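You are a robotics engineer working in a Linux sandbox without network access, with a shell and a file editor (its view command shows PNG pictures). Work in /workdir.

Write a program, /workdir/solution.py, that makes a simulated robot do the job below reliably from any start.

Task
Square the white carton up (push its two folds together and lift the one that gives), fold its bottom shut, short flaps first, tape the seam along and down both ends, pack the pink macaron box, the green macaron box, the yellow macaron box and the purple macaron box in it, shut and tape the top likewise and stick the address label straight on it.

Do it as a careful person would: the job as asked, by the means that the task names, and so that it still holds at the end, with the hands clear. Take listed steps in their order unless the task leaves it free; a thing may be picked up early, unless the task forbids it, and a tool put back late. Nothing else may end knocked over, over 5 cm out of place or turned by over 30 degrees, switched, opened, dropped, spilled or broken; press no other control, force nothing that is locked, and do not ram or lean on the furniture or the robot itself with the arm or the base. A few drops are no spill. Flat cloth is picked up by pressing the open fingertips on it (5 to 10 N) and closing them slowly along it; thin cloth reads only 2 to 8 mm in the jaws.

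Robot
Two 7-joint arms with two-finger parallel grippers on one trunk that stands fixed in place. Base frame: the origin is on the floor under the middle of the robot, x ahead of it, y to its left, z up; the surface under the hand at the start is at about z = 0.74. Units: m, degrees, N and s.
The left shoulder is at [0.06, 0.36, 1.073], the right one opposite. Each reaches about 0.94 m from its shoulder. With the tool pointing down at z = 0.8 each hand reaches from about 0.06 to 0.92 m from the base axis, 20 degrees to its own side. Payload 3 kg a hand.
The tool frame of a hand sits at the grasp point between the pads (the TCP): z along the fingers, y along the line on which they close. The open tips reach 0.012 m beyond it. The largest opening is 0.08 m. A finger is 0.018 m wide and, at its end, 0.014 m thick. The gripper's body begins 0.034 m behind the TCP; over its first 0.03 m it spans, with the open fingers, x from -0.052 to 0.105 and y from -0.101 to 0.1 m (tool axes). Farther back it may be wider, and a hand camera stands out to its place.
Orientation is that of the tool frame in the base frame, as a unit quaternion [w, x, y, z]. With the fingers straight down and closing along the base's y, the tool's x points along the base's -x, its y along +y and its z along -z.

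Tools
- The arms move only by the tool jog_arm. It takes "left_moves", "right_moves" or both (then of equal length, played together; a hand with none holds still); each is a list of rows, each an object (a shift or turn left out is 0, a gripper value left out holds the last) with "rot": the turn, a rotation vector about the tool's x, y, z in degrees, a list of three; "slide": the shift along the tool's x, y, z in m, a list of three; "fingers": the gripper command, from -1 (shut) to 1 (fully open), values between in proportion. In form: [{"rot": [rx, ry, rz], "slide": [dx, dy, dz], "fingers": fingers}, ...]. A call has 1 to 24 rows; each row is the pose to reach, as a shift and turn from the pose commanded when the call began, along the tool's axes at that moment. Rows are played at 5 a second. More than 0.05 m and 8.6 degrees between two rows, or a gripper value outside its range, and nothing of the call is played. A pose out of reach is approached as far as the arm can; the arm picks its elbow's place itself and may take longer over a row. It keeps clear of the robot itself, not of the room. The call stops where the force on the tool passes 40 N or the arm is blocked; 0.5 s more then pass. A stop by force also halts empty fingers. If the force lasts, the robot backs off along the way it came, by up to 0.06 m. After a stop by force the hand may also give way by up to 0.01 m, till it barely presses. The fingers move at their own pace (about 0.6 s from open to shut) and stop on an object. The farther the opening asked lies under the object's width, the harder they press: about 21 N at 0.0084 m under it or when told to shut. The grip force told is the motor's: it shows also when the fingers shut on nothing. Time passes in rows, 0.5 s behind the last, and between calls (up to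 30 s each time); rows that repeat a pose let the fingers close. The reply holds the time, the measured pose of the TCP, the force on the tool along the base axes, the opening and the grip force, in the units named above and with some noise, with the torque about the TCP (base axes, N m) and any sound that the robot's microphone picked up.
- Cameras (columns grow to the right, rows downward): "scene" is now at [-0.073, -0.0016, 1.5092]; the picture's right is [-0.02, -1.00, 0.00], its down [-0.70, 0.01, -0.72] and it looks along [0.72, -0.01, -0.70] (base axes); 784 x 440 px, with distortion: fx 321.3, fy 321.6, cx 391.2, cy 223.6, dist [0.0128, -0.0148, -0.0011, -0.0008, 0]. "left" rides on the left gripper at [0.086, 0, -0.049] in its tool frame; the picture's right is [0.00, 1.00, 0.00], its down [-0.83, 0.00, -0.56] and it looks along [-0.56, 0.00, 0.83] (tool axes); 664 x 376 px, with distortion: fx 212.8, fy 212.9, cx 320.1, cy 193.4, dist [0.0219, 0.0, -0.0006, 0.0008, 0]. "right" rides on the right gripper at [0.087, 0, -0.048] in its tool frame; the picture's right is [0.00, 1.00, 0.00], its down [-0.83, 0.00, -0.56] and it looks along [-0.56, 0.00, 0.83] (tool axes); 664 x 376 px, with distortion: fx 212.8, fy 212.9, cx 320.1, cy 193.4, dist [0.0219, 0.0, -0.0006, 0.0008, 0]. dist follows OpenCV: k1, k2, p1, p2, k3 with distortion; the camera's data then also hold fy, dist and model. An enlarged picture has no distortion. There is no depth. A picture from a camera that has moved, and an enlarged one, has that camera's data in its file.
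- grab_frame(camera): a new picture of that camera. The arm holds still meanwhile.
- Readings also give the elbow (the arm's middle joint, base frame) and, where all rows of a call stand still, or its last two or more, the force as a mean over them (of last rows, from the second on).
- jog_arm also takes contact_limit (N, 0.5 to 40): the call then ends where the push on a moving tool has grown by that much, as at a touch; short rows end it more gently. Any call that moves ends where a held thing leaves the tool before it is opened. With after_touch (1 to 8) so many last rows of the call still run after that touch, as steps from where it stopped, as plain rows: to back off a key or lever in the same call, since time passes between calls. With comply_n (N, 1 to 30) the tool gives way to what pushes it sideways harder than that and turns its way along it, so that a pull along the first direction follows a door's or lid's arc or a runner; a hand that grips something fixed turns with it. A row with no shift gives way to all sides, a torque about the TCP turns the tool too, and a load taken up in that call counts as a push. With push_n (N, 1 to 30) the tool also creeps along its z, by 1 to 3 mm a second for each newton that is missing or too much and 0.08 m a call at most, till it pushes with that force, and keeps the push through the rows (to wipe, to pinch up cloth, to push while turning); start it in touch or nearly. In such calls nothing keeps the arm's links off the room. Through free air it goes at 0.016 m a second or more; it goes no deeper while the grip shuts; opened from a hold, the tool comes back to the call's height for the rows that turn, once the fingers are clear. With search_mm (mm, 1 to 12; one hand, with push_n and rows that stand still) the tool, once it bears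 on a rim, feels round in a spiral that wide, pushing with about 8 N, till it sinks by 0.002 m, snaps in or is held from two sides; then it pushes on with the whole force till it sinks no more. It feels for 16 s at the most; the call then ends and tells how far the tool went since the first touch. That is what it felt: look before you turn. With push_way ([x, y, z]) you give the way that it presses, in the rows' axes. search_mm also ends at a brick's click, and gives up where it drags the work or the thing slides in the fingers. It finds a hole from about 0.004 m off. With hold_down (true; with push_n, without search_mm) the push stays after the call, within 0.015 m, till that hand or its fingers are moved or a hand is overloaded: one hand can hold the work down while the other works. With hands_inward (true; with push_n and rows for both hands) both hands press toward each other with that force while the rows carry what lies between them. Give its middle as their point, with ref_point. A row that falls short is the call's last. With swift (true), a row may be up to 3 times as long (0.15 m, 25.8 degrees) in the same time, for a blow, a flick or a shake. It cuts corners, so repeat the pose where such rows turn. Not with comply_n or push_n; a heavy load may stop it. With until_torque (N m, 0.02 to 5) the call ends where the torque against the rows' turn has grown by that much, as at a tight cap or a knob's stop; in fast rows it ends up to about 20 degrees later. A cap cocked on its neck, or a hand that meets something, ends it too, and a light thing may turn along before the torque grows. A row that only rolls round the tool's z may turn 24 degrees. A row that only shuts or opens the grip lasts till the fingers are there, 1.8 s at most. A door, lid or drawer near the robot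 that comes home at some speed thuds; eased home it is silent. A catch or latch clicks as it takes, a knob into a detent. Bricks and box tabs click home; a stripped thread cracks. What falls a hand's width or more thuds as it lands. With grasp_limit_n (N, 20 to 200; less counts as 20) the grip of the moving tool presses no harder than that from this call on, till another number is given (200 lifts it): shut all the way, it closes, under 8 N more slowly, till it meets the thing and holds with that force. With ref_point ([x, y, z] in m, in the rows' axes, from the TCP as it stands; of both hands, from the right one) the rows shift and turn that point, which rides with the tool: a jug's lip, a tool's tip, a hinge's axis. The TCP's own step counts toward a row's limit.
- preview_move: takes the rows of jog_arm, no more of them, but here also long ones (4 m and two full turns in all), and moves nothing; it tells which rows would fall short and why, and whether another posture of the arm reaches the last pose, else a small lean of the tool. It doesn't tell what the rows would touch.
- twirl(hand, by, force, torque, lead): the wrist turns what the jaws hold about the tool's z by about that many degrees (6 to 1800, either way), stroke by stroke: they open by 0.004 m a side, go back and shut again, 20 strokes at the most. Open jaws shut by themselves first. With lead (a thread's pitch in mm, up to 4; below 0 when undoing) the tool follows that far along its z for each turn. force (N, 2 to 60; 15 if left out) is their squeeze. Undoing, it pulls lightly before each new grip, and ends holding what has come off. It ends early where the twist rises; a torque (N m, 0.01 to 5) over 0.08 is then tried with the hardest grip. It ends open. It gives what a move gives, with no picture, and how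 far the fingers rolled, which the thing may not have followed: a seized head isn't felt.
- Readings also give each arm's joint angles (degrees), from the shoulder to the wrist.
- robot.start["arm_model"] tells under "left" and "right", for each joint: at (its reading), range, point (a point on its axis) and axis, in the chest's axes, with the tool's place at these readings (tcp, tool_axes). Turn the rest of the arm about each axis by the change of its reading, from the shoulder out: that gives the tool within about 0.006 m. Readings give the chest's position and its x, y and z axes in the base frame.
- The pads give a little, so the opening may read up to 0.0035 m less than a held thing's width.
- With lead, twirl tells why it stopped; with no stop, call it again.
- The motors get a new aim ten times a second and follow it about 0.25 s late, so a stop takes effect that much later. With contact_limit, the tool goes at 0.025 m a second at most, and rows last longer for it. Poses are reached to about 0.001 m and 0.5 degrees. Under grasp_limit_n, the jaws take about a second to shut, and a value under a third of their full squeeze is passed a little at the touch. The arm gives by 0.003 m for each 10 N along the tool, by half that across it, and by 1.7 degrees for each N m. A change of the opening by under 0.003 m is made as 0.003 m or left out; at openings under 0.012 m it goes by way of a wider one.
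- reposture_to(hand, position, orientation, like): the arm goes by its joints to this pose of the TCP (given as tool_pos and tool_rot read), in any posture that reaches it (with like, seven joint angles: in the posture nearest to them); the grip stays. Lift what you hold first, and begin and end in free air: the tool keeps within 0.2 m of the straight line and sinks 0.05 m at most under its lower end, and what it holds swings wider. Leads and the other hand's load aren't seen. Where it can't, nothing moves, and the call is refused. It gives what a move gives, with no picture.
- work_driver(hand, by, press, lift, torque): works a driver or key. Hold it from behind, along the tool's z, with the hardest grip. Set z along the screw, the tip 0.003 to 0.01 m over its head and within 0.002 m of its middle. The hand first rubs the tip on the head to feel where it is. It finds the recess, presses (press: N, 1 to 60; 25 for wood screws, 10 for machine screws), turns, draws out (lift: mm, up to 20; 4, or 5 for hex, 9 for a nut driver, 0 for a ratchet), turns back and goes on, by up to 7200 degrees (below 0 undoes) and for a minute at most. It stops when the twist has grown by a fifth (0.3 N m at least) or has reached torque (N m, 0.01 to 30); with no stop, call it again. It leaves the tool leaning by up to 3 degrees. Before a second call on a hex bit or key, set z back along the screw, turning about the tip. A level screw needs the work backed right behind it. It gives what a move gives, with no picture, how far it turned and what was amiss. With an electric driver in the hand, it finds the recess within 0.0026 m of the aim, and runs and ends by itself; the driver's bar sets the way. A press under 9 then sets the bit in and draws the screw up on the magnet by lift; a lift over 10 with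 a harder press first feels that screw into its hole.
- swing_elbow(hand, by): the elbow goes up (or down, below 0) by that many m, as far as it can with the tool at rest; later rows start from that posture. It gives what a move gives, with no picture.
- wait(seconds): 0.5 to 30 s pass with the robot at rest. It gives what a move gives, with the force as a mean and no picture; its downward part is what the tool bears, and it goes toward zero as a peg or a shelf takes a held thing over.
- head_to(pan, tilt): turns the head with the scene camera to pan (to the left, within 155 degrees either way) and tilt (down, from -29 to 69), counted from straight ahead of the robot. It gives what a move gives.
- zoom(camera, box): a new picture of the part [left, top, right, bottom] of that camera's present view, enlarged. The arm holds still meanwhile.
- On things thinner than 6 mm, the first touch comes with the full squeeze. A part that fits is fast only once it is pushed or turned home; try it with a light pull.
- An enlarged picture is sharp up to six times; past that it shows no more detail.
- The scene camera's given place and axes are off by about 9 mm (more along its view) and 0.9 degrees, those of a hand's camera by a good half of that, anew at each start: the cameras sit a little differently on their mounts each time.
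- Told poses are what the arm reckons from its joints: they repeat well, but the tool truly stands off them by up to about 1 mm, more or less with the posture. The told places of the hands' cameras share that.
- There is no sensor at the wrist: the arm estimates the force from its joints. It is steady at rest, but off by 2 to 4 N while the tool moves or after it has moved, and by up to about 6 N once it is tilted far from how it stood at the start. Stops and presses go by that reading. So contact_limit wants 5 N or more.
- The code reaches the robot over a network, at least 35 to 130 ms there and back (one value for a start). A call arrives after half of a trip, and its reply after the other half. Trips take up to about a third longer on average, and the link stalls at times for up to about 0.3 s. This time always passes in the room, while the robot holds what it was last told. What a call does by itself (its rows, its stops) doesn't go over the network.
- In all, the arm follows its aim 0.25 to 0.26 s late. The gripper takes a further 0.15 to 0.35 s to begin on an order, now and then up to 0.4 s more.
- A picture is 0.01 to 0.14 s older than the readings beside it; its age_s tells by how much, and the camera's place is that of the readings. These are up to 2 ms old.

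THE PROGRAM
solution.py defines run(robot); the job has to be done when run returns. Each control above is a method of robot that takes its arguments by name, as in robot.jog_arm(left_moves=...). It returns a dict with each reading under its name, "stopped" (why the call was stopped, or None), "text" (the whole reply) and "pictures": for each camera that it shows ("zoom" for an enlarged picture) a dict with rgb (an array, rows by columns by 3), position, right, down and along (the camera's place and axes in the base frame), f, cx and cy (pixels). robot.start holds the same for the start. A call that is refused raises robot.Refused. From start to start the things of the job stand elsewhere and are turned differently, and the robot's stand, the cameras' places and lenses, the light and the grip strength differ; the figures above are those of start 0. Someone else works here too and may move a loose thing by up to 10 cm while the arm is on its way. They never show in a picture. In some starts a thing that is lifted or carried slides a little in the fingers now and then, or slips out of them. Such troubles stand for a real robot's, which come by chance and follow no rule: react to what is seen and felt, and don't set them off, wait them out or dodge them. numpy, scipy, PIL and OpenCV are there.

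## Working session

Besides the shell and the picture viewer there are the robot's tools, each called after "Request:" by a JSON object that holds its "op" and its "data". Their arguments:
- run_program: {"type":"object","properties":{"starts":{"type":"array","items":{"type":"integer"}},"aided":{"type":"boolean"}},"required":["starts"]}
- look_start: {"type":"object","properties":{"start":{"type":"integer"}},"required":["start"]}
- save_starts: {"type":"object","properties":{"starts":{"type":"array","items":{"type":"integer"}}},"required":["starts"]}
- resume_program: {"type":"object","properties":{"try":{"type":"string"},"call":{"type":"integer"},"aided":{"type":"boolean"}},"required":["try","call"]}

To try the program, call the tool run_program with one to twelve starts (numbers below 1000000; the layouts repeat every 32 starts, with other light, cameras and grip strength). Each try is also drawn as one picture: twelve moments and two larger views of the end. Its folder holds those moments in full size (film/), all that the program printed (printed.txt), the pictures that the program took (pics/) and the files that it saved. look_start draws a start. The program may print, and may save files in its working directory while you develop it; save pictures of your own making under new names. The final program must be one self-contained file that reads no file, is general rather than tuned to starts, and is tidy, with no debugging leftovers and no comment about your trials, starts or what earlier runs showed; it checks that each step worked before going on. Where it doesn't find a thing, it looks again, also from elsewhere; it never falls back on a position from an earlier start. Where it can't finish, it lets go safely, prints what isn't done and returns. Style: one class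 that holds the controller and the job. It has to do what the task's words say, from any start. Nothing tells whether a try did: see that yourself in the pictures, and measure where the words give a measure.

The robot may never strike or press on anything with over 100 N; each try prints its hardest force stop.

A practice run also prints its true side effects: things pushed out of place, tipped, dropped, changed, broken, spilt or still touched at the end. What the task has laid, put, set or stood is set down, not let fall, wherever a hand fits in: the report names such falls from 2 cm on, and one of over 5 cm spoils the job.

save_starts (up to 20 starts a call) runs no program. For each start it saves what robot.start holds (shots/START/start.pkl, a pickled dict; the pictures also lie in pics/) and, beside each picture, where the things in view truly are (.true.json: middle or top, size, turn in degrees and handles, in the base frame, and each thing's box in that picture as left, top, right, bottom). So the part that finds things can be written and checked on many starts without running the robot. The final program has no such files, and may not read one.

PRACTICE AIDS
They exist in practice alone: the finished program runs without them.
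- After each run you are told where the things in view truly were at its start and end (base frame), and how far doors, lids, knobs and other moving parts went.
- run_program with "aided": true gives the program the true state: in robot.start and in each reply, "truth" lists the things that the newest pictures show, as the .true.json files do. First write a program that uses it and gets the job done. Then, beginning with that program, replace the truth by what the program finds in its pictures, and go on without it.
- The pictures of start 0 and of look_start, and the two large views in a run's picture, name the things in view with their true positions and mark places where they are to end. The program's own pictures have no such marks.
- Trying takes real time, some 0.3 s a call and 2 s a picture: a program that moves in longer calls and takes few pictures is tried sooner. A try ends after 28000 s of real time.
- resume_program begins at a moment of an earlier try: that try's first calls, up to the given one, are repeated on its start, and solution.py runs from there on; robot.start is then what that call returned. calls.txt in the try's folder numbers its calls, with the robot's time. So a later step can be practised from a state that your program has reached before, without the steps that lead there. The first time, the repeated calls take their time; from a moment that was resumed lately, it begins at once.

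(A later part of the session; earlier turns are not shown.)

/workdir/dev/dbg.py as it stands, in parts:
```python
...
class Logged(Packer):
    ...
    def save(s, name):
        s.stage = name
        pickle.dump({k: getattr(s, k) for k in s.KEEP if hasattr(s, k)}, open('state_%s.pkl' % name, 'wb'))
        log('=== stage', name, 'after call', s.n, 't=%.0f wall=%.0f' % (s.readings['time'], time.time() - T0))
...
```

View /workdir/runs/046_start44/film.png

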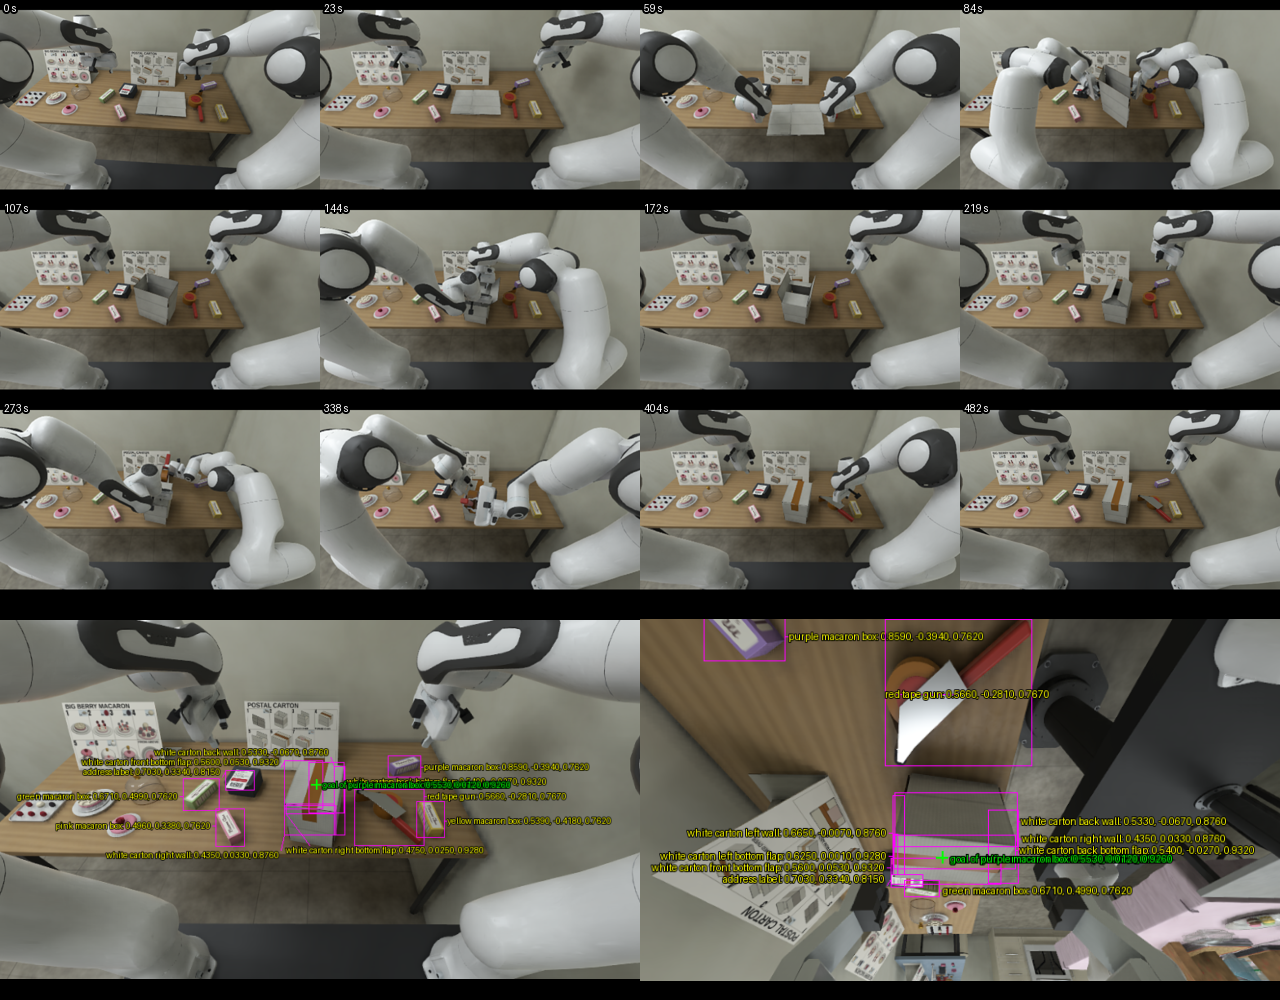

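```bash
cd /workdir; sed -n 1,14p runs/046_start64/log.txt | cut -c1-300 | tail -3; grep -n "stage\|carton\|STOP\|LAG" runs/046_start64/log.txt | cut -c1-200; grep -n -A28 "^#186" runs/046_start64/full.txt | cut -c1-250
```

```text
#26 t26 park:373<scan_table:548 L[540 280 1129] F[-1 0 1] o80 R[540 -280 1130] F[0 -2 0] o80 | 
#29 t44 scan_table:545<scan_table:1669 L[679 300 1120] F[2 0 0] o80 R[679 -300 1121] F[0 1 -2] o80 | 
#32 t46 park:373<scan_table:548 L[541 280 1130] F[0 0 0] o80 R[541 -280 1130] F[-1 0 -2] o80 | 
1:=== stage 0 after call 0 t=0 wall=0
16:#33 t53 slide_flat_carton:813<square_up:898 L[605 146 840] F[1 -2 0] o25 R[676 -58 842] F[0 0 -2] o25 | 
18:#37 t56 slide_flat_carton:817<square_up:898 L[606 146 775] F[1 0 0] o25 R[676 -58 777] F[-1 0 -1] o25 | 
19:#38 t58 slide_flat_carton:818<square_up:898 L[605 146 763] F[-2 0 6] o25 R[676 -58 765] F[0 -1 4] o25 | 
20:#39 t60 slide_flat_carton:819<square_up:898 L[561 148 763] F[3 -1 4] o25 R[562 -68 765] F[4 -1 5] o25 | 
21:#40 t61 slide_flat_carton:820<square_up:898 L[560 148 820] F[1 -2 0] o25 R[560 -68 822] F[1 0 -1] o25 | 
22:#41 t64 park:373<slide_flat_carton:821 L[540 281 1131] F[1 0 0] o80 R[540 -280 1130] F[0 1 -1] o80 | 
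39:  carton True 0.69 [ 0 -2  0 -2 -2] moved [17 -8] 10 
40:=== stage 1 after call 63 t=105 wall=269
60:  carton True 0.61 [ -2  71  69 -11 -14] moved [ 3 -1] 1 
74:  carton True 0.57 [-2 89 86 52 52] moved [2 0] 1 
75:=== stage 2 after call 101 t=192 wall=438
92:#118 t230 roll_tape:1081<feel_for_carton:1087 l F[0 -1 11] R[887 -64 962] F[1 1 -4] o22 T[-0.4 -0. -0.3]  | 
93:#119 t231 roll_tape:1081<feel_for_carton:1090 l F[1 -1 10] R[884 -64 961] F[0 0 -4] o22 T[-0.3 -0. -0.3]  | 
94:#120 t232 roll_tape:1081<feel_for_carton:1090 l F[1 -1 10] R[883 -63 960] F[0 0 -3] o22 T[-0.4 0. -0.3]  | 
95:#121 t232 roll_tape:1081<feel_for_carton:1090 l F[0 -1 11] R[882 -64 961] F[1 -1 -4] o22 T[-0.4 -0. -0.3]  | 
96:#122 t233 roll_tape:1081<feel_for_carton:1090 l F[0 -1 11] R[880 -63 961] F[1 0 -4] o22 T[-0.3 -0. -0.3]  | 
97:#123 t234 roll_tape:1081<feel_for_carton:1090 l F[0 -1 11] R[879 -62 962] F[1 0 -4] o22 T[-0.2 -0.2 -0.3]  | 
98:#124 t235 roll_tape:1081<feel_for_carton:1090 l F[0 -1 11] R[877 -63 961] F[2 1 -5] o22 T[-0.2 -0.2 -0.2]  | 
99:#125 t235 roll_tape:1081<feel_for_carton:1090 l F[1 -1 10] R[876 -62 961] F[1 1 -4] o22 T[-0.3 -0.2 -0.2]  | 
100:#126 t236 roll_tape:1081<feel_for_carton:1090 l F[0 -1 11] R[874 -62 962] F[0 0 -5] o22 T[-0.2 -0.1 -0.3]  | 
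101:#127 t237 roll_tape:1081<feel_for_carton:1090 l F[0 0 11] R[873 -61 961] F[2 1 -3] o22 T[-0.3 -0.2 -0.4]  | 
102:#128 t238 roll_tape:1081<feel_for_carton:1090 l F[-1 0 11] R[873 -61 962] F[6 0 -2] o22 T[-0.4 -0.4 -0.3] heard: rip | 
103:#129 t238 roll_tape:1081<feel_for_carton:1090 l F[-3 0 12] R[872 -62 961] F[7 -1 -2] o22 T[-0.4 -0.5 -0.3]  | 
108:#134 t250 roll_tape:1081<feel_for_carton:1087 l F[0 -1 10] R[742 -34 1126] F[2 0 -3] o22 T[-0.3 -0. -0.1]  | 
109:#135 t250 roll_tape:1081<feel_for_carton:1090 l F[-1 -1 11] R[742 -35 1125] F[1 -1 -3] o22 T[-0.4 0. -0.2]  | 
110:#136 t251 roll_tape:1081<feel_for_carton:1090 l F[-1 -1 11] R[742 -35 1123] F[1 1 -3] o22 T[-0.4 0.1 -0.2]  | 
111:#137 t252 roll_tape:1081<feel_for_carton:1090 l F[-1 -1 11] R[742 -35 1121] F[0 1 -2] o22 T[-0.5 0.1 -0.4]  | 
112:#138 t253 roll_tape:1081<feel_for_carton:1090 l F[-1 -1 10] R[742 -35 1120] F[0 -1 -2] o22 T[-0.6 0.1 -0.2]  | 
113:#139 t253 roll_tape:1081<feel_for_carton:1090 l F[-1 -1 11] R[742 -35 1119] F[0 0 -1] o22 T[-0.5 0.2 -0.2]  | 
114:#140 t254 roll_tape:1081<feel_for_carton:1090 l F[0 -1 10] R[742 -34 1119] F[0 0 3] o22 T[-0.5 0.2 -0.3] heard: rip | 
115:#141 t255 roll_tape:1081<feel_for_carton:1090 l F[0 -1 10] R[742 -34 1119] F[0 -1 8] o22 T[-0.6 0.4 -0.3]  | 
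126:#152 t283 roll_tape:1081<feel_for_carton:1087 l F[-2 1 15] R[281 55 970] F[0 -1 -2] o22 T[-0.7 0.2 -0.3]  | 
127:#153 t284 roll_tape:1081<feel_for_carton:1090 l F[-2 2 15] R[283 55 970] F[-1 -2 -4] o22 T[-0.6 0.2 -0.5]  | 
128:#154 t285 roll_tape:1081<feel_for_carton:1090 l F[-2 1 15] R[284 54 971] F[-2 -2 -3] o22 T[-0.7 0.2 -0.6]  | 
129:#155 t285 roll_tape:1081<feel_for_carton:1090 l F[-3 1 15] R[286 54 970] F[-2 -1 -2] o22 T[-0.8 0.2 -0.6]  | 
130:#156 t286 roll_tape:1081<feel_for_carton:1090 l F[-2 2 15] R[287 53 970] F[-2 0 -2] o22 T[-0.7 0.2 -0.5]  | 
131:#157 t287 roll_tape:1081<feel_for_carton:1090 l F[-2 1 15] R[288 53 970] F[-2 0 -3] o22 T[-0.6 0.1 -0.6]  | 
132:#158 t288 roll_tape:1081<feel_for_carton:1090 l F[-3 2 16] R[289 53 970] F[-2 1 -2] o22 T[-0.7 0.1 -0.6]  | 
133:#159 t288 roll_tape:1081<feel_for_carton:1090 l F[-2 1 15] R[290 53 970] F[-4 -1 -2] o22 T[-0.7 0.1 -0.7]  | 
134:#160 t289 roll_tape:1081<feel_for_carton:1090 l F[-1 1 14] R[290 53 970] F[-6 0 -2] o22 T[-0.7 0.2 -0.6] heard: rip | 
135:#161 t290 roll_tape:1081<feel_for_carton:1090 l F[1 0 15] R[292 53 970] F[-9 0 -2] o22 T[-0.7 0.3 -0.8]  | 
153:  carton True 0.57 [ -2  90 100  90  90] moved [3 0] 1 
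157:=== stage 3 after call 182 t=326 wall=848
161:#186 t343 turn_upright:1227<<module>:74 L[609 94 867] F[2 0 1] o80 R[576 -99 866] F[1 1 0] o80 STOP stopped in row 12 (right hand): the force on the tool passed its limit at 40 N (the readings are
162:  LAG left [ 0.  2. 20.] F2 resync
163:  LAG right [-1. -5. 18.] F1 resync
3041:#186 turn_upright:1227<<module>:74
3042-time: 343.3
3043-left_tool_pos: [0.6091, 0.094, 0.8672]
3044-left_tool_rot: [-0.418, -0.541, 0.641, -0.349]
3045-left_contact_force: [1.6, -0.5, 1.3]
3046-left_torque: [0.14, 0.1, -0.2]
3047-left_opening: 0.08
3048-left_gripper_force: 0.0
3049-left_joint angles: [12.5, 34.9, -2.1, 110.6, 77.3, 70.9, 37.2]
3050-left_elbow: [0.3031, 0.309, 1.285]
3051-right_tool_pos: [0.576, -0.0987, 0.866]
3052-right_tool_rot: [-0.351, 0.643, 0.541, 0.413]
3053-right_contact_force: [0.8, 1.1, 0.3]
3054-right_torque: [-0.2, -0.09, -0.19]
3055-right_opening: 0.08
3056-right_gripper_force: 0.0
3057-right_joint angles: [13.0, 25.4, 1.4, 127.0, 99.0, 57.2, 30.3]
3058-right_elbow: [0.2641, -0.3109, 1.3229]
3059-left joints allow a turn about the tool's z of: [250.0, -80.0]
3060-right joints allow a turn about the tool's z of: [80.0, -240.0]
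3061-chest position: [-0.0001, 0.0001, 1.073]
3062-chest axes: [[1.0, 0.0, 0.0002], [0.0, 1.0, 0.0], [-0.0002, 0.0, 1.0]]
3063-head pan, tilt: [0.1, 47.0]
3064-stops so far: 1, the hardest at 40 N
3065-stopped in row 12 (right hand): the force on the tool passed its limit at 40 N (the readings are from after the stop); the commanded pose is now the measured one
3066-#187 park:373<let_go:1525
3067-time: 344.9
3068-left_tool_pos: [0.609, 0.0944, 1.0595]
3069-left_tool_rot: [-0.418, -0.543, 0.641, -0.347]
```

View /workdir/runs/046_start64/film.png

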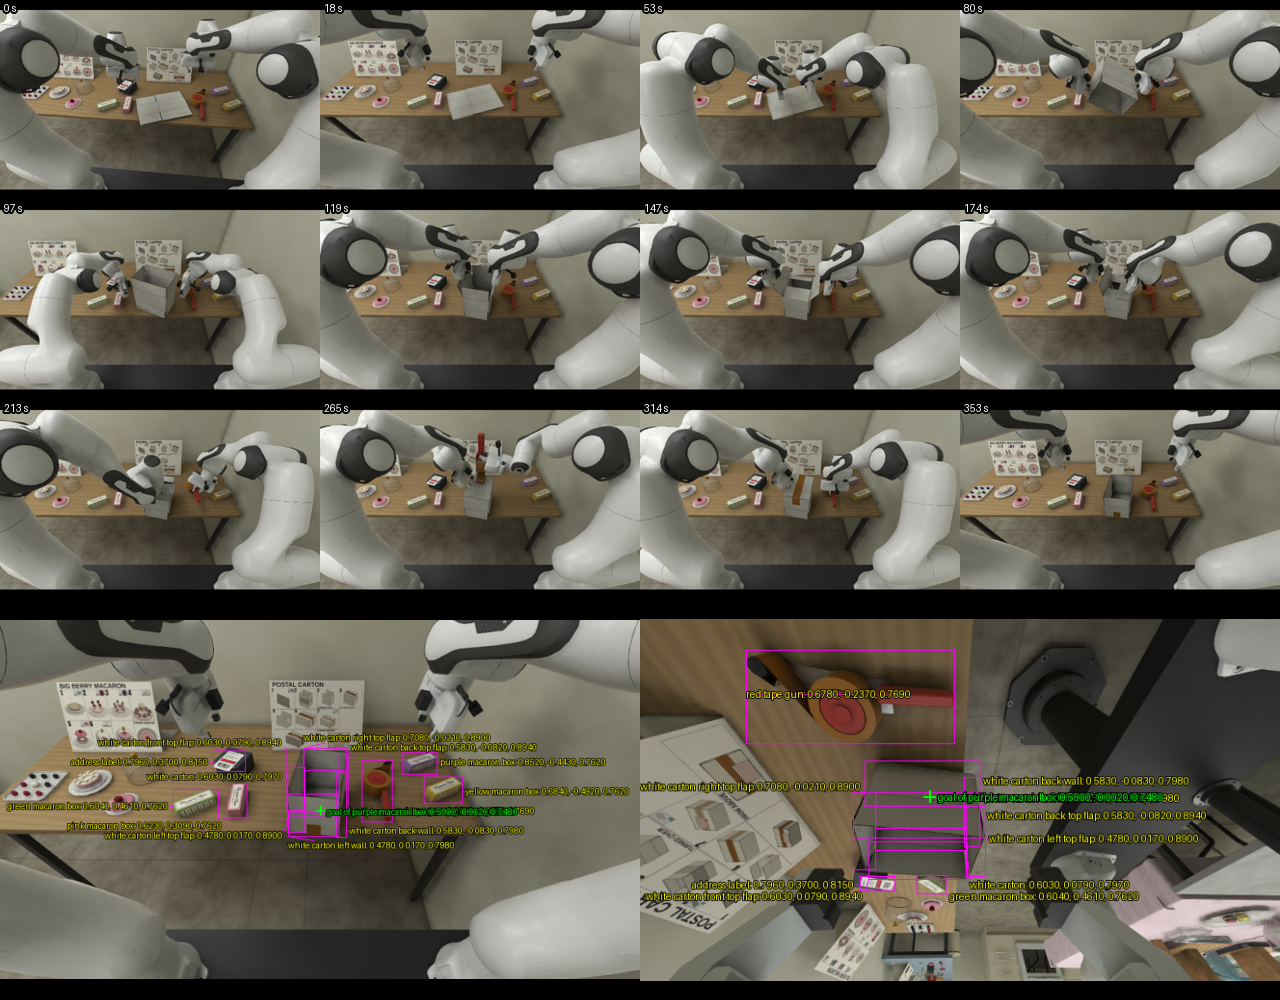

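```bash
cd /workdir; for r in 046_start64 045_start32; do echo == $r; grep "turn_upright" runs/$r/log.txt | cut -c1-160; for n in $(grep "turn_upright" runs/$r/log.txt | grep -o "^#[0-9]*" | head -5); do grep -A17 "^$n " runs/$r/full.txt | grep "joint angles\|torque" | tr '\n' ' '; echo; done; done; grep -h "stage 3" -A6 runs/04[3-6]*/log.txt | grep "turn_upright" | awk '{print $3}' | sort | uniq -c; cat runs/046_start64/printed.txt | tail -5; grep -n "^18[3-7]" runs/046_start64/calls.txt | cut -c1-300
```

```text
== 046_start64
#183 t334 turn_upright:1225<<module>:74 L[612 110 852] F[2 2 0] o80 R[573 -114 851] F[0 0 0] o80 | 
#184 t335 turn_upright:1226<<module>:74 L[610 94 852] F[3 8 -1] o80 R[576 -99 852] F[-3 -7 -1] o80 | 
#185 t340 turn_upright:1227<<module>:74 L[608 93 949] F[2 7 -2] o80 R[576 -97 949] F[-1 -7 2] o80 | 
#186 t343 turn_upright:1227<<module>:74 L[609 94 867] F[2 0 1] o80 R[576 -99 866] F[1 1 0] o80 STOP stopped in row 12 (right hand): the force on the tool passed
left_torque: [-0.1, 0.3, -0.1] left_joint angles: [15.8, 32.3, -3.1, 112.5, 69.5, 59.4, -137.7] right_torque: [-0.09, -0.02, -0.42] right_joint angles: [22.9, 23.6, -5.8, 127.6, 92.4, 46.2, -141.8] 
left_torque: [-0.18, 0.21, -0.4] left_joint angles: [16.6, 32.4, -2.3, 112.2, 69.9, 58.2, -136.9] right_torque: [-0.26, -0.26, -0.35] right_joint angles: [23.8, 24.4, -5.0, 126.1, 92.9, 45.0, -140.8] 
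left_torque: [0.03, -0.05, -0.27] left_joint angles: [5.0, 31.2, 2.0, 113.7, 87.7, 85.8, -9.5] right_torque: [-0.23, -0.02, -0.39] right_joint angles: [9.8, 19.8, 0.4, 132.2, 109.6, 75.5, -18.7] 
left_torque: [0.14, 0.1, -0.2] left_joint angles: [12.5, 34.9, -2.1, 110.6, 77.3, 70.9, 37.2] right_torque: [-0.2, -0.09, -0.19] right_joint angles: [13.0, 25.4, 1.4, 127.0, 99.0, 57.2, 30.3] 
== 045_start32
#191 t339 turn_upright:1202<<module>:74 L[622 111 852] F[-1 -2 -4] o80 R[577 -111 853] F[0 -1 -1] o80 | 
#192 t340 turn_upright:1203<<module>:74 L[620 97 852] F[2 9 -2] o80 R[581 -97 853] F[-1 -10 1] o80 | 
#193 t346 turn_upright:1204<<module>:74 L[619 95 951] F[1 5 -1] o80 R[581 -95 951] F[-4 -9 -6] o80 | 
#194 t349 turn_upright:1204<<module>:74 L[620 97 848] F[2 7 1] o80 R[581 -96 848] F[-3 -9 -2] o80 | 
#195 t350 turn_upright:1206<<module>:74 L[620 97 834] F[0 9 5] o80 R[581 -96 833] F[-2 -10 1] o80 | 
#196 t354 turn_upright:1208<<module>:74 L[639 191 1040] F[-2 -3 0] o80 R[560 -192 1040] F[-1 -2 -2] o80 | 
#197 t358 park:366<turn_upright:1209 L[541 280 1130] F[0 0 -2] o80 R[560 -192 1040] F[-2 -2 -3] o80 | 
left_torque: [-0.19, -0.03, 0.18] left_joint angles: [14.8, 34.1, -2.9, 109.2, 66.7, 61.2, -137.0] right_torque: [0.29, -0.14, -0.12] right_joint angles: [15.9, 23.7, 2.0, 127.1, 92.9, 43.0, -142.1] 
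left_torque: [-0.13, 0.06, 0.04] left_joint angles: [15.7, 34.0, -2.1, 109.3, 67.3, 59.6, -136.2] right_torque: [-0.02, 0.03, -0.11] right_joint angles: [16.9, 24.6, 2.7, 125.6, 93.3, 41.7, -140.9] 
left_torque: [-0.06, 0.15, 0.35] left_joint angles: [5.6, 33.2, 0.7, 109.9, 86.0, 87.8, -8.0] right_torque: [0.58, -0.42, -0.21] right_joint angles: [1.0, 20.1, 9.9, 132.0, 110.2, 72.2, -19.9] 
left_torque: [0.14, 0.05, -0.08] left_joint angles: [12.1, 38.8, -2.1, 106.3, 74.9, 71.3, 37.0] right_torque: [0.26, -0.23, -0.36] right_joint angles: [7.3, 28.3, 8.1, 125.7, 101.0, 53.1, 27.6] 
left_torque: [0.14, 0.03, 0.35] left_joint angles: [13.3, 40.7, -3.4, 105.5, 76.1, 71.6, 35.7] right_torque: [0.32, -0.12, -0.1] right_joint angles: [7.2, 30.5, 8.0, 124.8, 101.7, 53.3, 25.9] 
      7 turn_upright:1196<<module>:74
      7 turn_upright:1197<<module>:74
     14 turn_upright:1198<<module>:74
      5 turn_upright:1200<<module>:74
     15 turn_upright:1202<<module>:74
     10 turn_upright:1203<<module>:74
     20 turn_upright:1204<<module>:74
      9 turn_upright:1206<<module>:74
      7 turn_upright:1208<<module>:74
     10 turn_upright:1225<<module>:74
     10 turn_upright:1226<<module>:74
     20 turn_upright:1227<<module>:74
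      9 turn_upright:1229<<module>:74
      9 turn_upright:1231<<module>:74
Stopped because stopped in row 12 (right hand): the force on the tool passed its limit at 40 N (the readings are from after the stop); the commanded pose is now the measured one. Not done: turn the carton upright; pack the boxes; fold the top shut; tape the top; stick the label on
183:183 333.7 s jog_arm
184:184 334.8 s jog_arm
185:185 340.2 s jog_arm
186:186 343.3 s jog_arm
187:187 344.9 s jog_arm
```

```bash
cd /workdir; for d in runs/04[3-6]*; do echo -n "$(basename $d) "; grep "turn_upright" $d/log.txt | grep -v "park\|take_post" | sed -n '2,5p' | grep -o "F\[[^]]*\]" | tr '\n' ' '; echo; done; ls runs/046_start64/film
```

```text
043_start26 F[0 11 -1] F[-2 -10 -2] F[1 9 -2] F[-1 -11 -2] F[0 11 -3] F[-2 -10 -1] F[0 11 3] F[-2 -11 4] 
043_start27 F[-1 7 0] F[-1 -8 1] F[-1 5 -2] F[1 -8 0] F[-1 4 2] F[0 -6 -1] F[0 5 3] F[-1 -7 2] 
043_start28 F[3 5 1] F[-3 -8 0] F[2 3 2] F[-1 -8 0] F[2 3 1] F[-2 -8 -2] F[2 2 1] F[-2 -9 -1] 
043_start29 
043_start30 F[3 7 2] F[-4 -10 0] F[0 8 2] F[-3 -12 -2] F[0 9 3] F[-3 -12 -1] F[1 8 6] F[-4 -11 2] 
043_start31 F[4 9 0] F[-3 -6 3] F[7 7 -4] F[-3 -9 2] F[4 9 -2] F[-4 -9 3] F[4 9 -2] F[-6 -10 4] 
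043_start48 F[2 9 -2] F[-2 -7 1] F[2 12 -3] F[-1 -8 -1] F[2 10 -2] F[-1 -9 0] F[3 10 1] F[-1 -8 3] 
043_start49 F[1 6 4] F[-1 -2 -1] F[6 5 7] F[-2 -2 -4] F[1 7 8] F[-4 -2 -1] F[2 6 7] F[-2 -1 -2] 
045_start32 F[2 9 -2] F[-1 -10 1] F[1 5 -1] F[-4 -9 -6] F[2 7 1] F[-3 -9 -2] F[0 9 5] F[-2 -10 1] 
045_start33 F[-2 11 1] F[-2 -10 5] F[2 12 2] F[1 -8 4] F[2 11 1] F[-1 -9 4] F[0 11 6] F[-2 -9 6] 
045_start34 F[0 9 -2] F[-2 -8 1] F[-3 10 -5] F[-1 -6 2] F[-2 9 -2] F[-2 -6 4] F[-3 9 4] F[-2 -8 8] 
045_start35 F[4 6 0] F[-1 -5 2] F[3 4 0] F[2 -6 2] F[3 4 1] F[-1 -6 1] F[3 4 5] F[1 -5 5] 
045_start36 F[2 3 2] F[-2 -8 -2] F[2 2 0] F[-3 -10 -3] F[3 5 2] F[-4 -6 -1] F[3 4 5] F[-2 -8 0] 
045_start37 F[0 8 0] F[-5 -10 1] F[0 7 1] F[-1 -10 -1] F[1 5 1] F[-1 -8 0] F[1 7 6] F[-2 -10 5] 
045_start38 F[2 8 4] F[-3 -8 -1] F[2 7 3] F[-2 -7 -3] F[3 6 4] F[-1 -7 -2] F[2 7 8] F[-2 -6 2] 
045_start39 F[0 6 1] F[-1 -6 -2] F[-2 6 1] F[-1 -6 -5] F[0 6 0] F[-1 -7 -4] F[-3 7 4] F[-1 -5 -3] 
045_start61 F[0 6 2] F[-1 -6 -1] F[2 3 1] F[-2 -4 -2] F[1 5 3] F[-2 -5 -1] F[2 4 5] F[0 -6 3] 
045_start80 F[1 8 2] F[-3 -7 0] F[2 6 -3] F[-2 -7 2] F[0 8 2] F[-2 -9 2] F[0 7 4] F[-1 -9 5] 
046_start40 F[1 10 -1] F[-2 -11 2] F[1 9 1] F[-3 -9 0] F[-2 10 2] F[0 -9 2] F[1 8 5] F[-1 -11 6] 
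046_start41 F[1 9 -1] F[-4 -9 4] F[-1 8 0] F[-2 -11 1] F[-1 9 -1] F[-4 -9 2] F[0 7 3] F[-3 -10 5] 
046_start42 F[3 6 2] F[0 -4 2] F[2 6 0] F[-2 -4 0] F[3 6 1] F[1 -3 1] F[2 7 5] F[-1 -2 4] 
046_start43 F[2 9 1] F[0 -10 -1] F[4 8 2] F[2 -9 -3] F[3 10 2] F[0 -8 -2] F[1 9 6] F[1 -7 2] 
046_start44 
046_start45 F[2 11 -1] F[-4 -9 3] F[1 10 -3] F[-1 -10 -1] F[1 11 -3] F[-2 -10 1] F[0 11 1] F[-2 -8 2] 
046_start46 F[-1 8 -1] F[0 -9 1] F[0 8 -2] F[-2 -10 -2] F[1 7 -1] F[0 -9 1] F[-1 9 1] F[-1 -10 2] 
046_start47 F[0 7 1] F[-3 -8 1] F[1 7 1] F[-3 -9 1] F[-1 7 1] F[-1 -8 0] F[0 6 2] F[-1 -8 0] 
046_start52 F[0 9 0] F[-2 -11 -2] F[0 9 -1] F[-1 -10 -5] F[-1 8 0] F[-2 -10 -4] F[-1 10 4] F[-1 -11 1] 
046_start53 F[2 3 -3] F[-4 -8 -3] F[-2 3 -6] F[0 -9 -3] F[0 4 -2] F[-2 -8 -5] F[0 4 -2] F[-3 -8 -3] 
046_start64 F[3 8 -1] F[-3 -7 -1] F[2 7 -2] F[-1 -7 2] F[2 0 1] F[1 1 0] 
00_0s.png
01_18s.png
02_53s.png
03_80s.png
04_97s.png
05_119s.png
06_147s.png
07_174s.png
08_213s.png
09_265s.png
10_314s.png
11_353s.png
```

```bash
cd /workdir; grep -n "scan gun" runs/046_start52/log.txt | cut -c1-300; sed -n '/stage 4/,$p' runs/046_start52/log.txt | cut -c1-200 | head -70
```

```text
13:  scan gun [ 0.549 -0.288] 13 no truth | label [0.683 0.33 ] -24 no truth | pink [0.495 0.245] -4 no truth | green [0.459 0.388] -47 no truth | yellow [ 0.522 -0.449] -16 no truth | purple [ 0.766 -0.44 ] -5 no truth edge 0.3480000000000001 0.7480000000000001 -0.6379999999999998
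=== stage 4 after call 185 t=335 wall=877
#186 t340 carry_from_within:964<spread_top:1236 L[511 199 987] F[1 2 -1] o70 R[456 -117 987] F[2 -2 -1] o70 | 
#187 t342 reach_inside:943<carry_from_within:966 L[493 94 987] F[0 0 -1] o70 R[474 -13 986] F[0 -2 -2] o70 | 
#188 t343 reach_inside:944<carry_from_within:966 L[499 132 924] F[-1 -6 0] o70 R[467 -50 925] F[4 5 -1] o70 | 
#189 t345 carry:960<carry_from_within:967 L[504 41 925] F[-2 -3 2] o70 R[465 -142 925] F[2 4 0] o70 | 
#190 t350 spread:951<spread_top:1237 L[514 86 872] F[2 -1 4] o70 R[456 -187 871] F[2 2 3] o70 | 
#191 t351 spread:952<spread_top:1237 L[508 57 989] F[0 0 -1] o70 R[463 -157 989] F[2 -2 -2] o70 | 
#192 t355 spread_top:1238<pack:1444 L[336 9 978] F[1 1 0] o70 R[633 -110 977] F[2 -1 -1] o70 | 
#193 t356 reach_inside:943<spread_top:1239 L[398 -31 983] F[0 0 0] o70 R[572 -69 983] F[2 -2 -3] o70 | 
#194 t358 reach_inside:944<spread_top:1239 L[359 -22 921] F[4 0 -1] o70 R[610 -77 919] F[-4 -1 -1] o70 | 
#195 t363 spread:951<spread_top:1240 L[314 -15 857] F[3 1 3] o70 R[657 -86 857] F[3 0 2] o70 | 
#196 t364 spread:951<spread_top:1240 L[314 -15 857] F[3 1 3] o70 R[657 -86 857] F[3 0 2] o70 | 
#197 t366 spread:952<spread_top:1240 L[343 -20 986] F[1 1 -1] o70 R[626 -80 986] F[1 -2 -1] o70 | 
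#198 t370 spread_top:1241<pack:1444 L[518 106 977] F[1 1 -1] o70 R[452 -207 977] F[3 1 -2] o70 | 
#199 t372 park:373<spread_top:1242 L[539 281 1130] F[-1 0 -2] o80 R[540 -280 1130] F[2 1 -3] o80 | 
#200 t373 take_posture:381<park:377 reposture_to L[540 280 1130] F[0 1 -1] o80 | 
  carton True 0.68 [  2 -54 -53 -46 -46] moved [3 2] -2 
#204 t380 take_box:1312<carry_box:1331 L[502 245 884] F[0 0 0] o66 | 
  sight pink ['left'] True 1.00 moved [ 1 -1] no truth
#206 t381 take_box:1316<carry_box:1331 L[503 244 834] F[0 0 1] o66 | 
#207 t384 take_box:1317<carry_box:1331 L[503 244 784] F[1 2 1] o66 | 
#208 t386 take_hold:680<take_box:1320 L[503 244 784] F[0 1 0] o46 | 
  held [1.1 0.2] 1.00
#210 t387 take_box:1322<carry_box:1331 L[503 244 813] F[-1 2 -1] o46 | 
#211 t388 lower_into_carton:1418<<lambda>:1436 L[503 244 1010] F[1 2 -2] o46 | 
#212 t390 lower_into_carton:1423<<lambda>:1436 L[516 122 1010] F[0 1 -2] o11 heard: thud STOP stopped in row 6 (left hand): the held thing left the tool; the commanded pose is now the measured one | 
  LAG left [-21. 190.   0.] F2 resync
#213 t392 park:373<carry_box:1338 L[540 280 1130] F[2 0 -1] o80 | 
  carton True 0.68 [  2 -54 -53 -46 -46] moved [0 0] 0 
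  share pink 0.000
   fallen [  0.502   0.159 -41.229] 0.73 (flat 0.73) None
  sight pink ['scene'] True 0.73 moved [-14  37] no truth
#218 t400 take_box:1312<carry_box:1331 L[509 153 878] F[1 1 0] o66 | 
   fallen [  0.502   0.158 -41.373] 1.00 (flat 1.00) None
  sight pink ['left'] True 1.00 moved [0 0] no truth
#220 t401 take_box:1316<carry_box:1331 L[508 153 829] F[1 3 2] o66 | 
#221 t404 take_box:1317<carry_box:1331 L[508 153 778] F[1 2 0] o66 | 
#222 t405 take_hold:680<take_box:1320 L[508 153 778] F[1 2 -1] o46 | 
  held [0.2 0.3] 1.00
#224 t407 take_box:1322<carry_box:1331 L[508 153 808] F[0 0 0] o46 | 
#225 t408 deliver:1386<unless_dropped:720 L[508 153 878] F[1 2 -2] o46 | 
#226 t410 put_down:742<deliver:1387 L[523 274 878] F[2 1 0] o23 heard: thud STOP stopped in row 8 (left hand): the held thing left the tool; the commanded pose is now the measured one | 
  LAG left [ -21. -181.   10.] F2 resync
#227 t413 park:373<carry_box:1338 L[540 280 1130] F[0 1 0] o80 | 
   fallen [  0.511   0.243 -40.796] 1.00 (flat 1.00) None
  sight pink ['scene'] True 1.00 moved [-12 -31] no truth
#229 t416 take_box:1312<carry_box:1331 L[516 237 883] F[0 0 0] o66 | 
   fallen [  0.512   0.241 -40.762] 1.00 (flat 1.00) None
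  sight pink ['left'] True 1.00 moved [ 1 -2] no truth
#231 t417 take_box:1316<carry_box:1331 L[518 236 833] F[1 1 0] o66 | 
#232 t420 take_box:1317<carry_box:1331 L[517 236 783] F[-1 2 0] o66 | 
#233 t422 take_hold:680<take_box:1320 L[518 236 783] F[0 2 0] o46 | 
  held [0.5 0. ] 1.00
#235 t423 take_box:1322<carry_box:1331 L[517 236 813] F[1 0 -2] o46 | 
#236 t424 lower_into_carton:1418<<lambda>:1436 L[517 236 1010] F[1 2 -1] o46 | 
#237 t427 lower_into_carton:1423<<lambda>:1436 L[539 -69 1010] F[1 3 -3] o46 | 
  held [-0.1 -0. ] 0.77
#239 t428 lower_into_carton:1425<<lambda>:1436 L[538 -69 950] F[-1 2 -2] o46 | 
#240 t432 lower_into_carton:1426<<lambda>:1436 L[538 -69 880] F[1 1 -1] o46 STOP stopped in row 2 (left hand): the force on the tool changed by as much as was asked; the commanded pose now li | 
  LAG left [-13.   3.  80.] F2 resync
#241 t435 lower_into_carton:1421<<lambda>:1436 L[540 280 1131] F[1 1 -2] o46 | 
#245 t440 find_carton:647<find_carton:1675 R[528 -308 1120] F[2 -2 -2] o80 | 
#249 t445 park:373<find_carton:649 R[540 -280 1130] F[2 -2 -1] o80 | 
#250 t447 find_carton:647<find_carton:1675 R[407 -308 1120] F[2 -1 -2] o80 | 
#254 t452 park:373<find_carton:649 R[540 -280 1130] F[2 -2 -2] o80 | 
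  carton False 0.16 [  1 -54 -58 -32 -49] moved [0 0] 0 
", line 1335, in carry_box
    delivered = self.unless_dropped(deliver, hand)
  File "solution.py", line 720, in unless_dropped
    work(*arguments)
```

View /workdir/runs/046_start52/film.png

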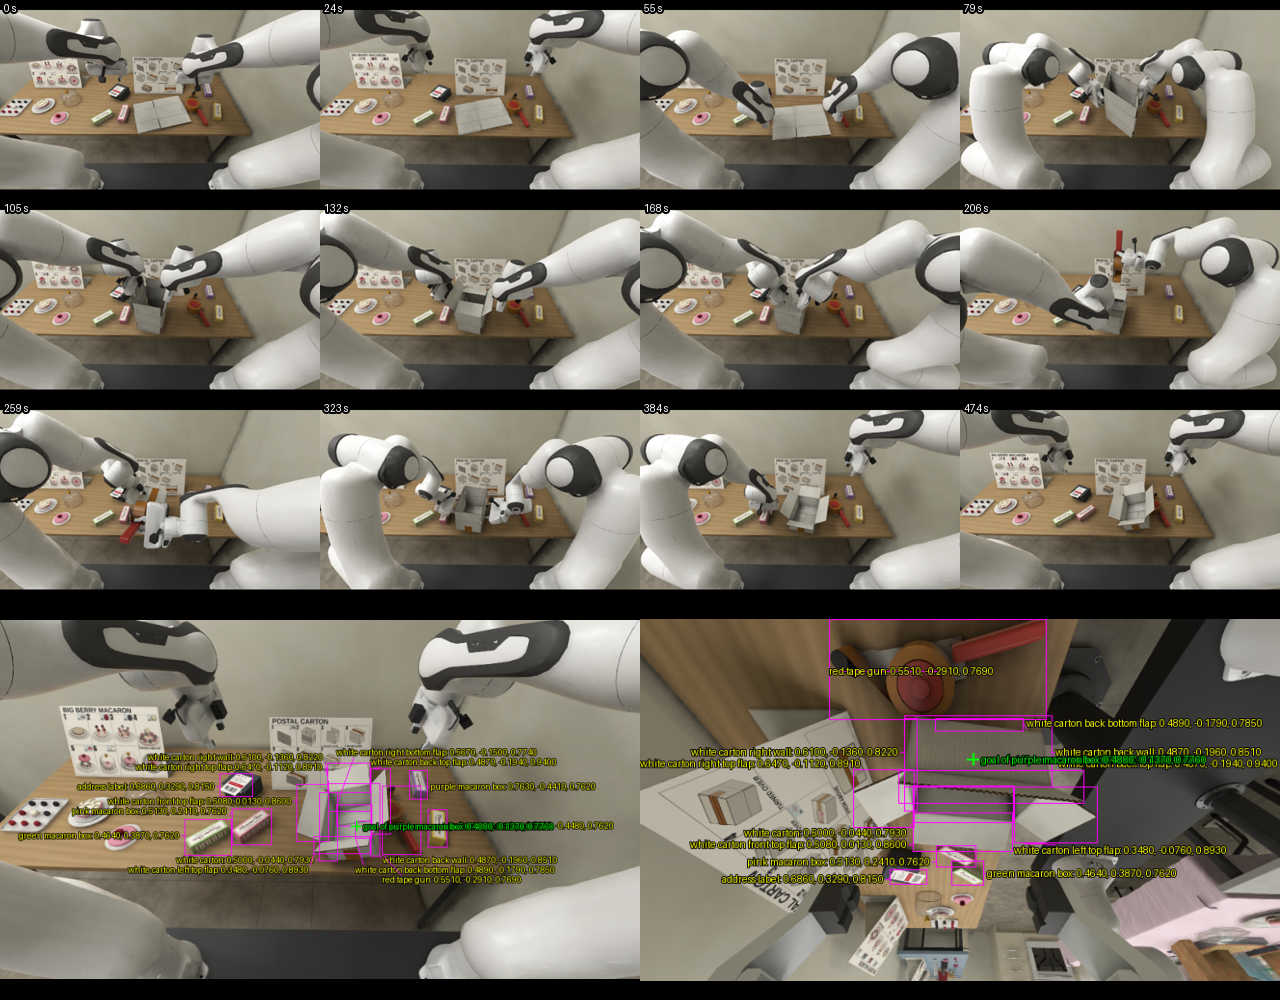

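```bash
cd /workdir; cat dev/x7.py; ls -d runs/040* runs/039*; grep -l "left the tool" runs/0[34]*/log.txt | while read f; do grep "left the tool" $f | cut -c1-110 | sed "s|^|$(echo $f | cut -d/ -f2) |"; done
```

```text
# injected drops: start -> list of (stage, function in the stack, nth matching jog call, share of its rows played first)
DROPS = {
 1: [('4', 'purple lower_into_carton', 2, .3), ('6', 'red use_gun', 3, .5)],
 3: [('4', 'purple lower_into_carton', 2, .5), ('6', 'red tape_top', 1, .5)],
 4: [('4', 'yellow lower_into_carton', 1, 1.), ('6', 'red put_down', 1, .5)],
 5: [('4', 'purple lower_into_carton', 2, .7), ('6', 'red tape_top', 3, .5)],
 6: [('4', 'purple lower_into_carton', 3, .5), ('6', 'red put_down', 2, .5)],
 9: [('4', 'green lower_into_carton', 2, .45), ('6', 'red round_corner', 1, .9)],
 10: [('4', 'purple lower_into_carton', 2, .4), ('6', 'red use_gun', 2, .9)],
 13: [('4', 'yellow lower_into_carton', 2, .4), ('6', 'red lay_strip', 1, .9)],
 15: [('4', 'pink lower_into_carton', 2, .6), ('6', 'red put_down', 1, .1)],
}
class Exp(Logged):
    def call(s, control, **k):
        if control == 'jog_arm' and s.held:
            s.counts = getattr(s, 'counts', {}); hand = s.held['hand']; names = [f.function for f in inspect.stack(0)[1:14]]
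            for d in DROPS.get(start_no() % 32, []):
                colour, f = d[1].split()
                if d[0] == s.stage and colour == s.held['colour'] and f in names and hand + '_moves' in k:
                    s.counts[d] = s.counts.get(d, 0) + 1
                    if s.counts[d] == d[2]:
                        rows = k[hand + '_moves']; rows = rows[:max(1, int(len(rows) * d[3]))]
                        log('INJECT', d); super().call('jog_arm', **{hand + '_moves': rows})
                        rep = super().call('jog_arm', **{hand + '_moves': [{'fingers': 1}] * 4})
                        return dict(rep, stopped='injected: the held thing left the tool')
        return super().call(control, **k)
runs/039_start0
runs/039_start11
runs/039_start12
runs/039_start14
runs/039_start34
runs/039_start39
runs/039_start45
runs/039_start8
runs/040_start33
runs/040_start35
runs/040_start36
runs/040_start37
runs/040_start38
runs/040_start41
runs/040_start47
runs/040_start74
runs/040_start77
033_start0 #313 t585 bring_gun:941<tape_seam:1014 l F[1 2 6] R[637 -253 923] F[1 1 0] o0 T[0.1 0.1 -0.2] STOP stopped in 
036_start34 #105 t202 bring_gun:965<tape_seam:1061 R[622 -274 808] F[0 1 -1] o0 T[0.2 -0.2 -0.1] g28 gun[-11 0 34] t0 STOP
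037_start0 #53 t70 <module>:74<_run_code:88 R[630 -249 908] F[1 -1 0] o0 T[0.2 0.2 -0.1] g17 gun[79 -91 150] t11 STOP sto
037_start0 RES -0.05 g21 gun[0 1 2] t3 | g22 gun[-1  2  9] t11 | stopped in row 8 (right hand): the held thing left the t
037_start0 #91 t118 <module>:74<_run_code:88 R[503 -352 895] F[0 0 -1] o0 T[0.1 0.2 -0.2] g16 gun[-6 -33 124] t0 STOP sto
037_start0 RES -0.066 g21 gun[0 1 2] t2 | g20 gun[-1  1 11] t10 | stopped in row 7 (right hand): the held thing left the 
037_start39 #94 t120 <module>:74<_run_code:88 R[586 -297 896] F[1 2 -2] o0 T[-0.3 0.1 -0. ] g18 gun[1 -30 128] t0 STOP sto
037_start39 RES -0.066 g23 gun[0 1 2] t3 | g23 gun[-2  0 12] t10 | stopped in row 7 (right hand): the held thing left the 
038_start0 #101 t133 <module>:74<_run_code:88 R[666 -245 908] F[1 0 0] o0 T[0.3 0.1 0. ] g16 gun[-3 -22 138] t0 STOP stop
038_start0 RES -0.036 -14 0.004 o22.0 g21 gun[1 1 0] t0 | stopped in row 3 (right hand): the held thing left the tool;
039_start0 #129 t236 roll_tape:1030<round_corner:1085 l F[-1 3 6] R[755 -38 1125] F[0 4 0] o0 T[0.9 0.1 -0.1] g16 gun[-24
039_start0 RuntimeError: stopped in row 7 (right hand): the held thing left the tool; the commanded pose is now the measu
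039_start14 #228 t423 take_box:1232<carry_box:1241 L[572 414 812] F[0 -2 -1] o42 STOP stopped in row 2 (left hand): the he
039_start34 #236 t436 take_box:1232<carry_box:1241 L[504 460 813] F[2 0 -1] o41 STOP stopped in row 2 (left hand): the hel
039_start34 #289 t521 lower_into_carton:1331<<lambda>:1344 R[572 -230 1009] F[-1 0 0] o34 heard: thud STOP stopped in row 
039_start34 RuntimeError: stopped in row 6 (right hand): the held thing left the tool; the commanded pose is now the measu
039_start39 #384 t694 put_down:688<put_gun_back:1006 R[612 -297 818] F[2 1 1] o0 T[-0.2 0.3 0.1] g18 gun[-25 -30 39] t0 ST
039_start39 RuntimeError: stopped in row 6 (right hand): the held thing left the tool; the commanded pose is now the measu
039_start45 #342 t648 lift_gun:980<bring_gun:990 R[695 -297 905] F[0 0 2] o0 T[-0. 0.2 0.2] g13 gun[-64 -38 125] t0 STOP s
043_start26 #239 t434 take_box:1290<carry_box:1299 L[637 485 813] F[-1 -1 0] o37 STOP stopped in row 2 (left hand): the he
043_start26 #289 t516 lower_into_carton:1386<<lambda>:1404 R[841 -444 1011] F[0 -1 -3] o37 heard: thud STOP stopped in row
043_start26 #302 t533 lower_into_carton:1386<<lambda>:1404 R[840 -447 956] F[0 0 -1] o37 STOP stopped in row 4 (right hand
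043_start26 #315 t551 lower_into_carton:1386<<lambda>:1404 R[834 -441 943] F[1 -2 -1] o13 STOP stopped in row 4 (right han
043_start49 #329 t628 lift_gun:1028<use_gun:1145 l F[-1 1 7] R[651 -235 993] F[2 4 0] o0 T[-0.3 -0. 0.1] heard: thud STOP 
045_start32 #244 t447 lower_into_carton:1395<<lambda>:1413 L[607 456 1010] F[-1 -2 0] o36 heard: thud STOP stopped in row 
045_start34 #261 t510 take_box:1299<carry_box:1308 R[658 -454 813] F[-2 0 0] o41 STOP stopped in row 2 (right hand): the h
045_start39 #283 t520 lower_into_carton:1395<<lambda>:1413 R[702 -524 823] F[0 1 1] o0 STOP stopped in row 1 (right hand):
046_start44 #192 t353 put_down:742<use_gun:1181 R[573 -263 875] F[1 -1 1] o0 T[0.1 0.1 0. ] STOP stopped in row 13 (right 
046_start52 #212 t390 lower_into_carton:1423<<lambda>:1436 L[516 122 1010] F[0 1 -2] o11 heard: thud STOP stopped in row 6
046_start52 #226 t410 put_down:742<deliver:1387 L[523 274 878] F[2 1 0] o23 heard: thud STOP stopped in row 8 (left hand):
```

```bash
cd /workdir; python3 - <<'E'
from PIL import Image, ImageDraw
import glob
ds=sorted(glob.glob('runs/040_start*'))
ims=[]
for d in ds:
    f=sorted(glob.glob(d+'/film/*.png'))[-1]
    im=Image.open(f).convert('RGB'); w,h=im.size
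    im=im.crop((int(w*.35),int(h*.2),int(w*.85),int(h*.8))).resize((480,324))
    ImageDraw.Draw(im).text((5,5),d[5:],fill='yellow'); ims.append(im)
m=Image.new('RGB',(1440,324*3))
for i,im in enumerate(ims[:9]): m.paste(im,((i%3)*480,(i//3)*324))
m.save('pics/m.png')
E
```

```text
(no output)
```

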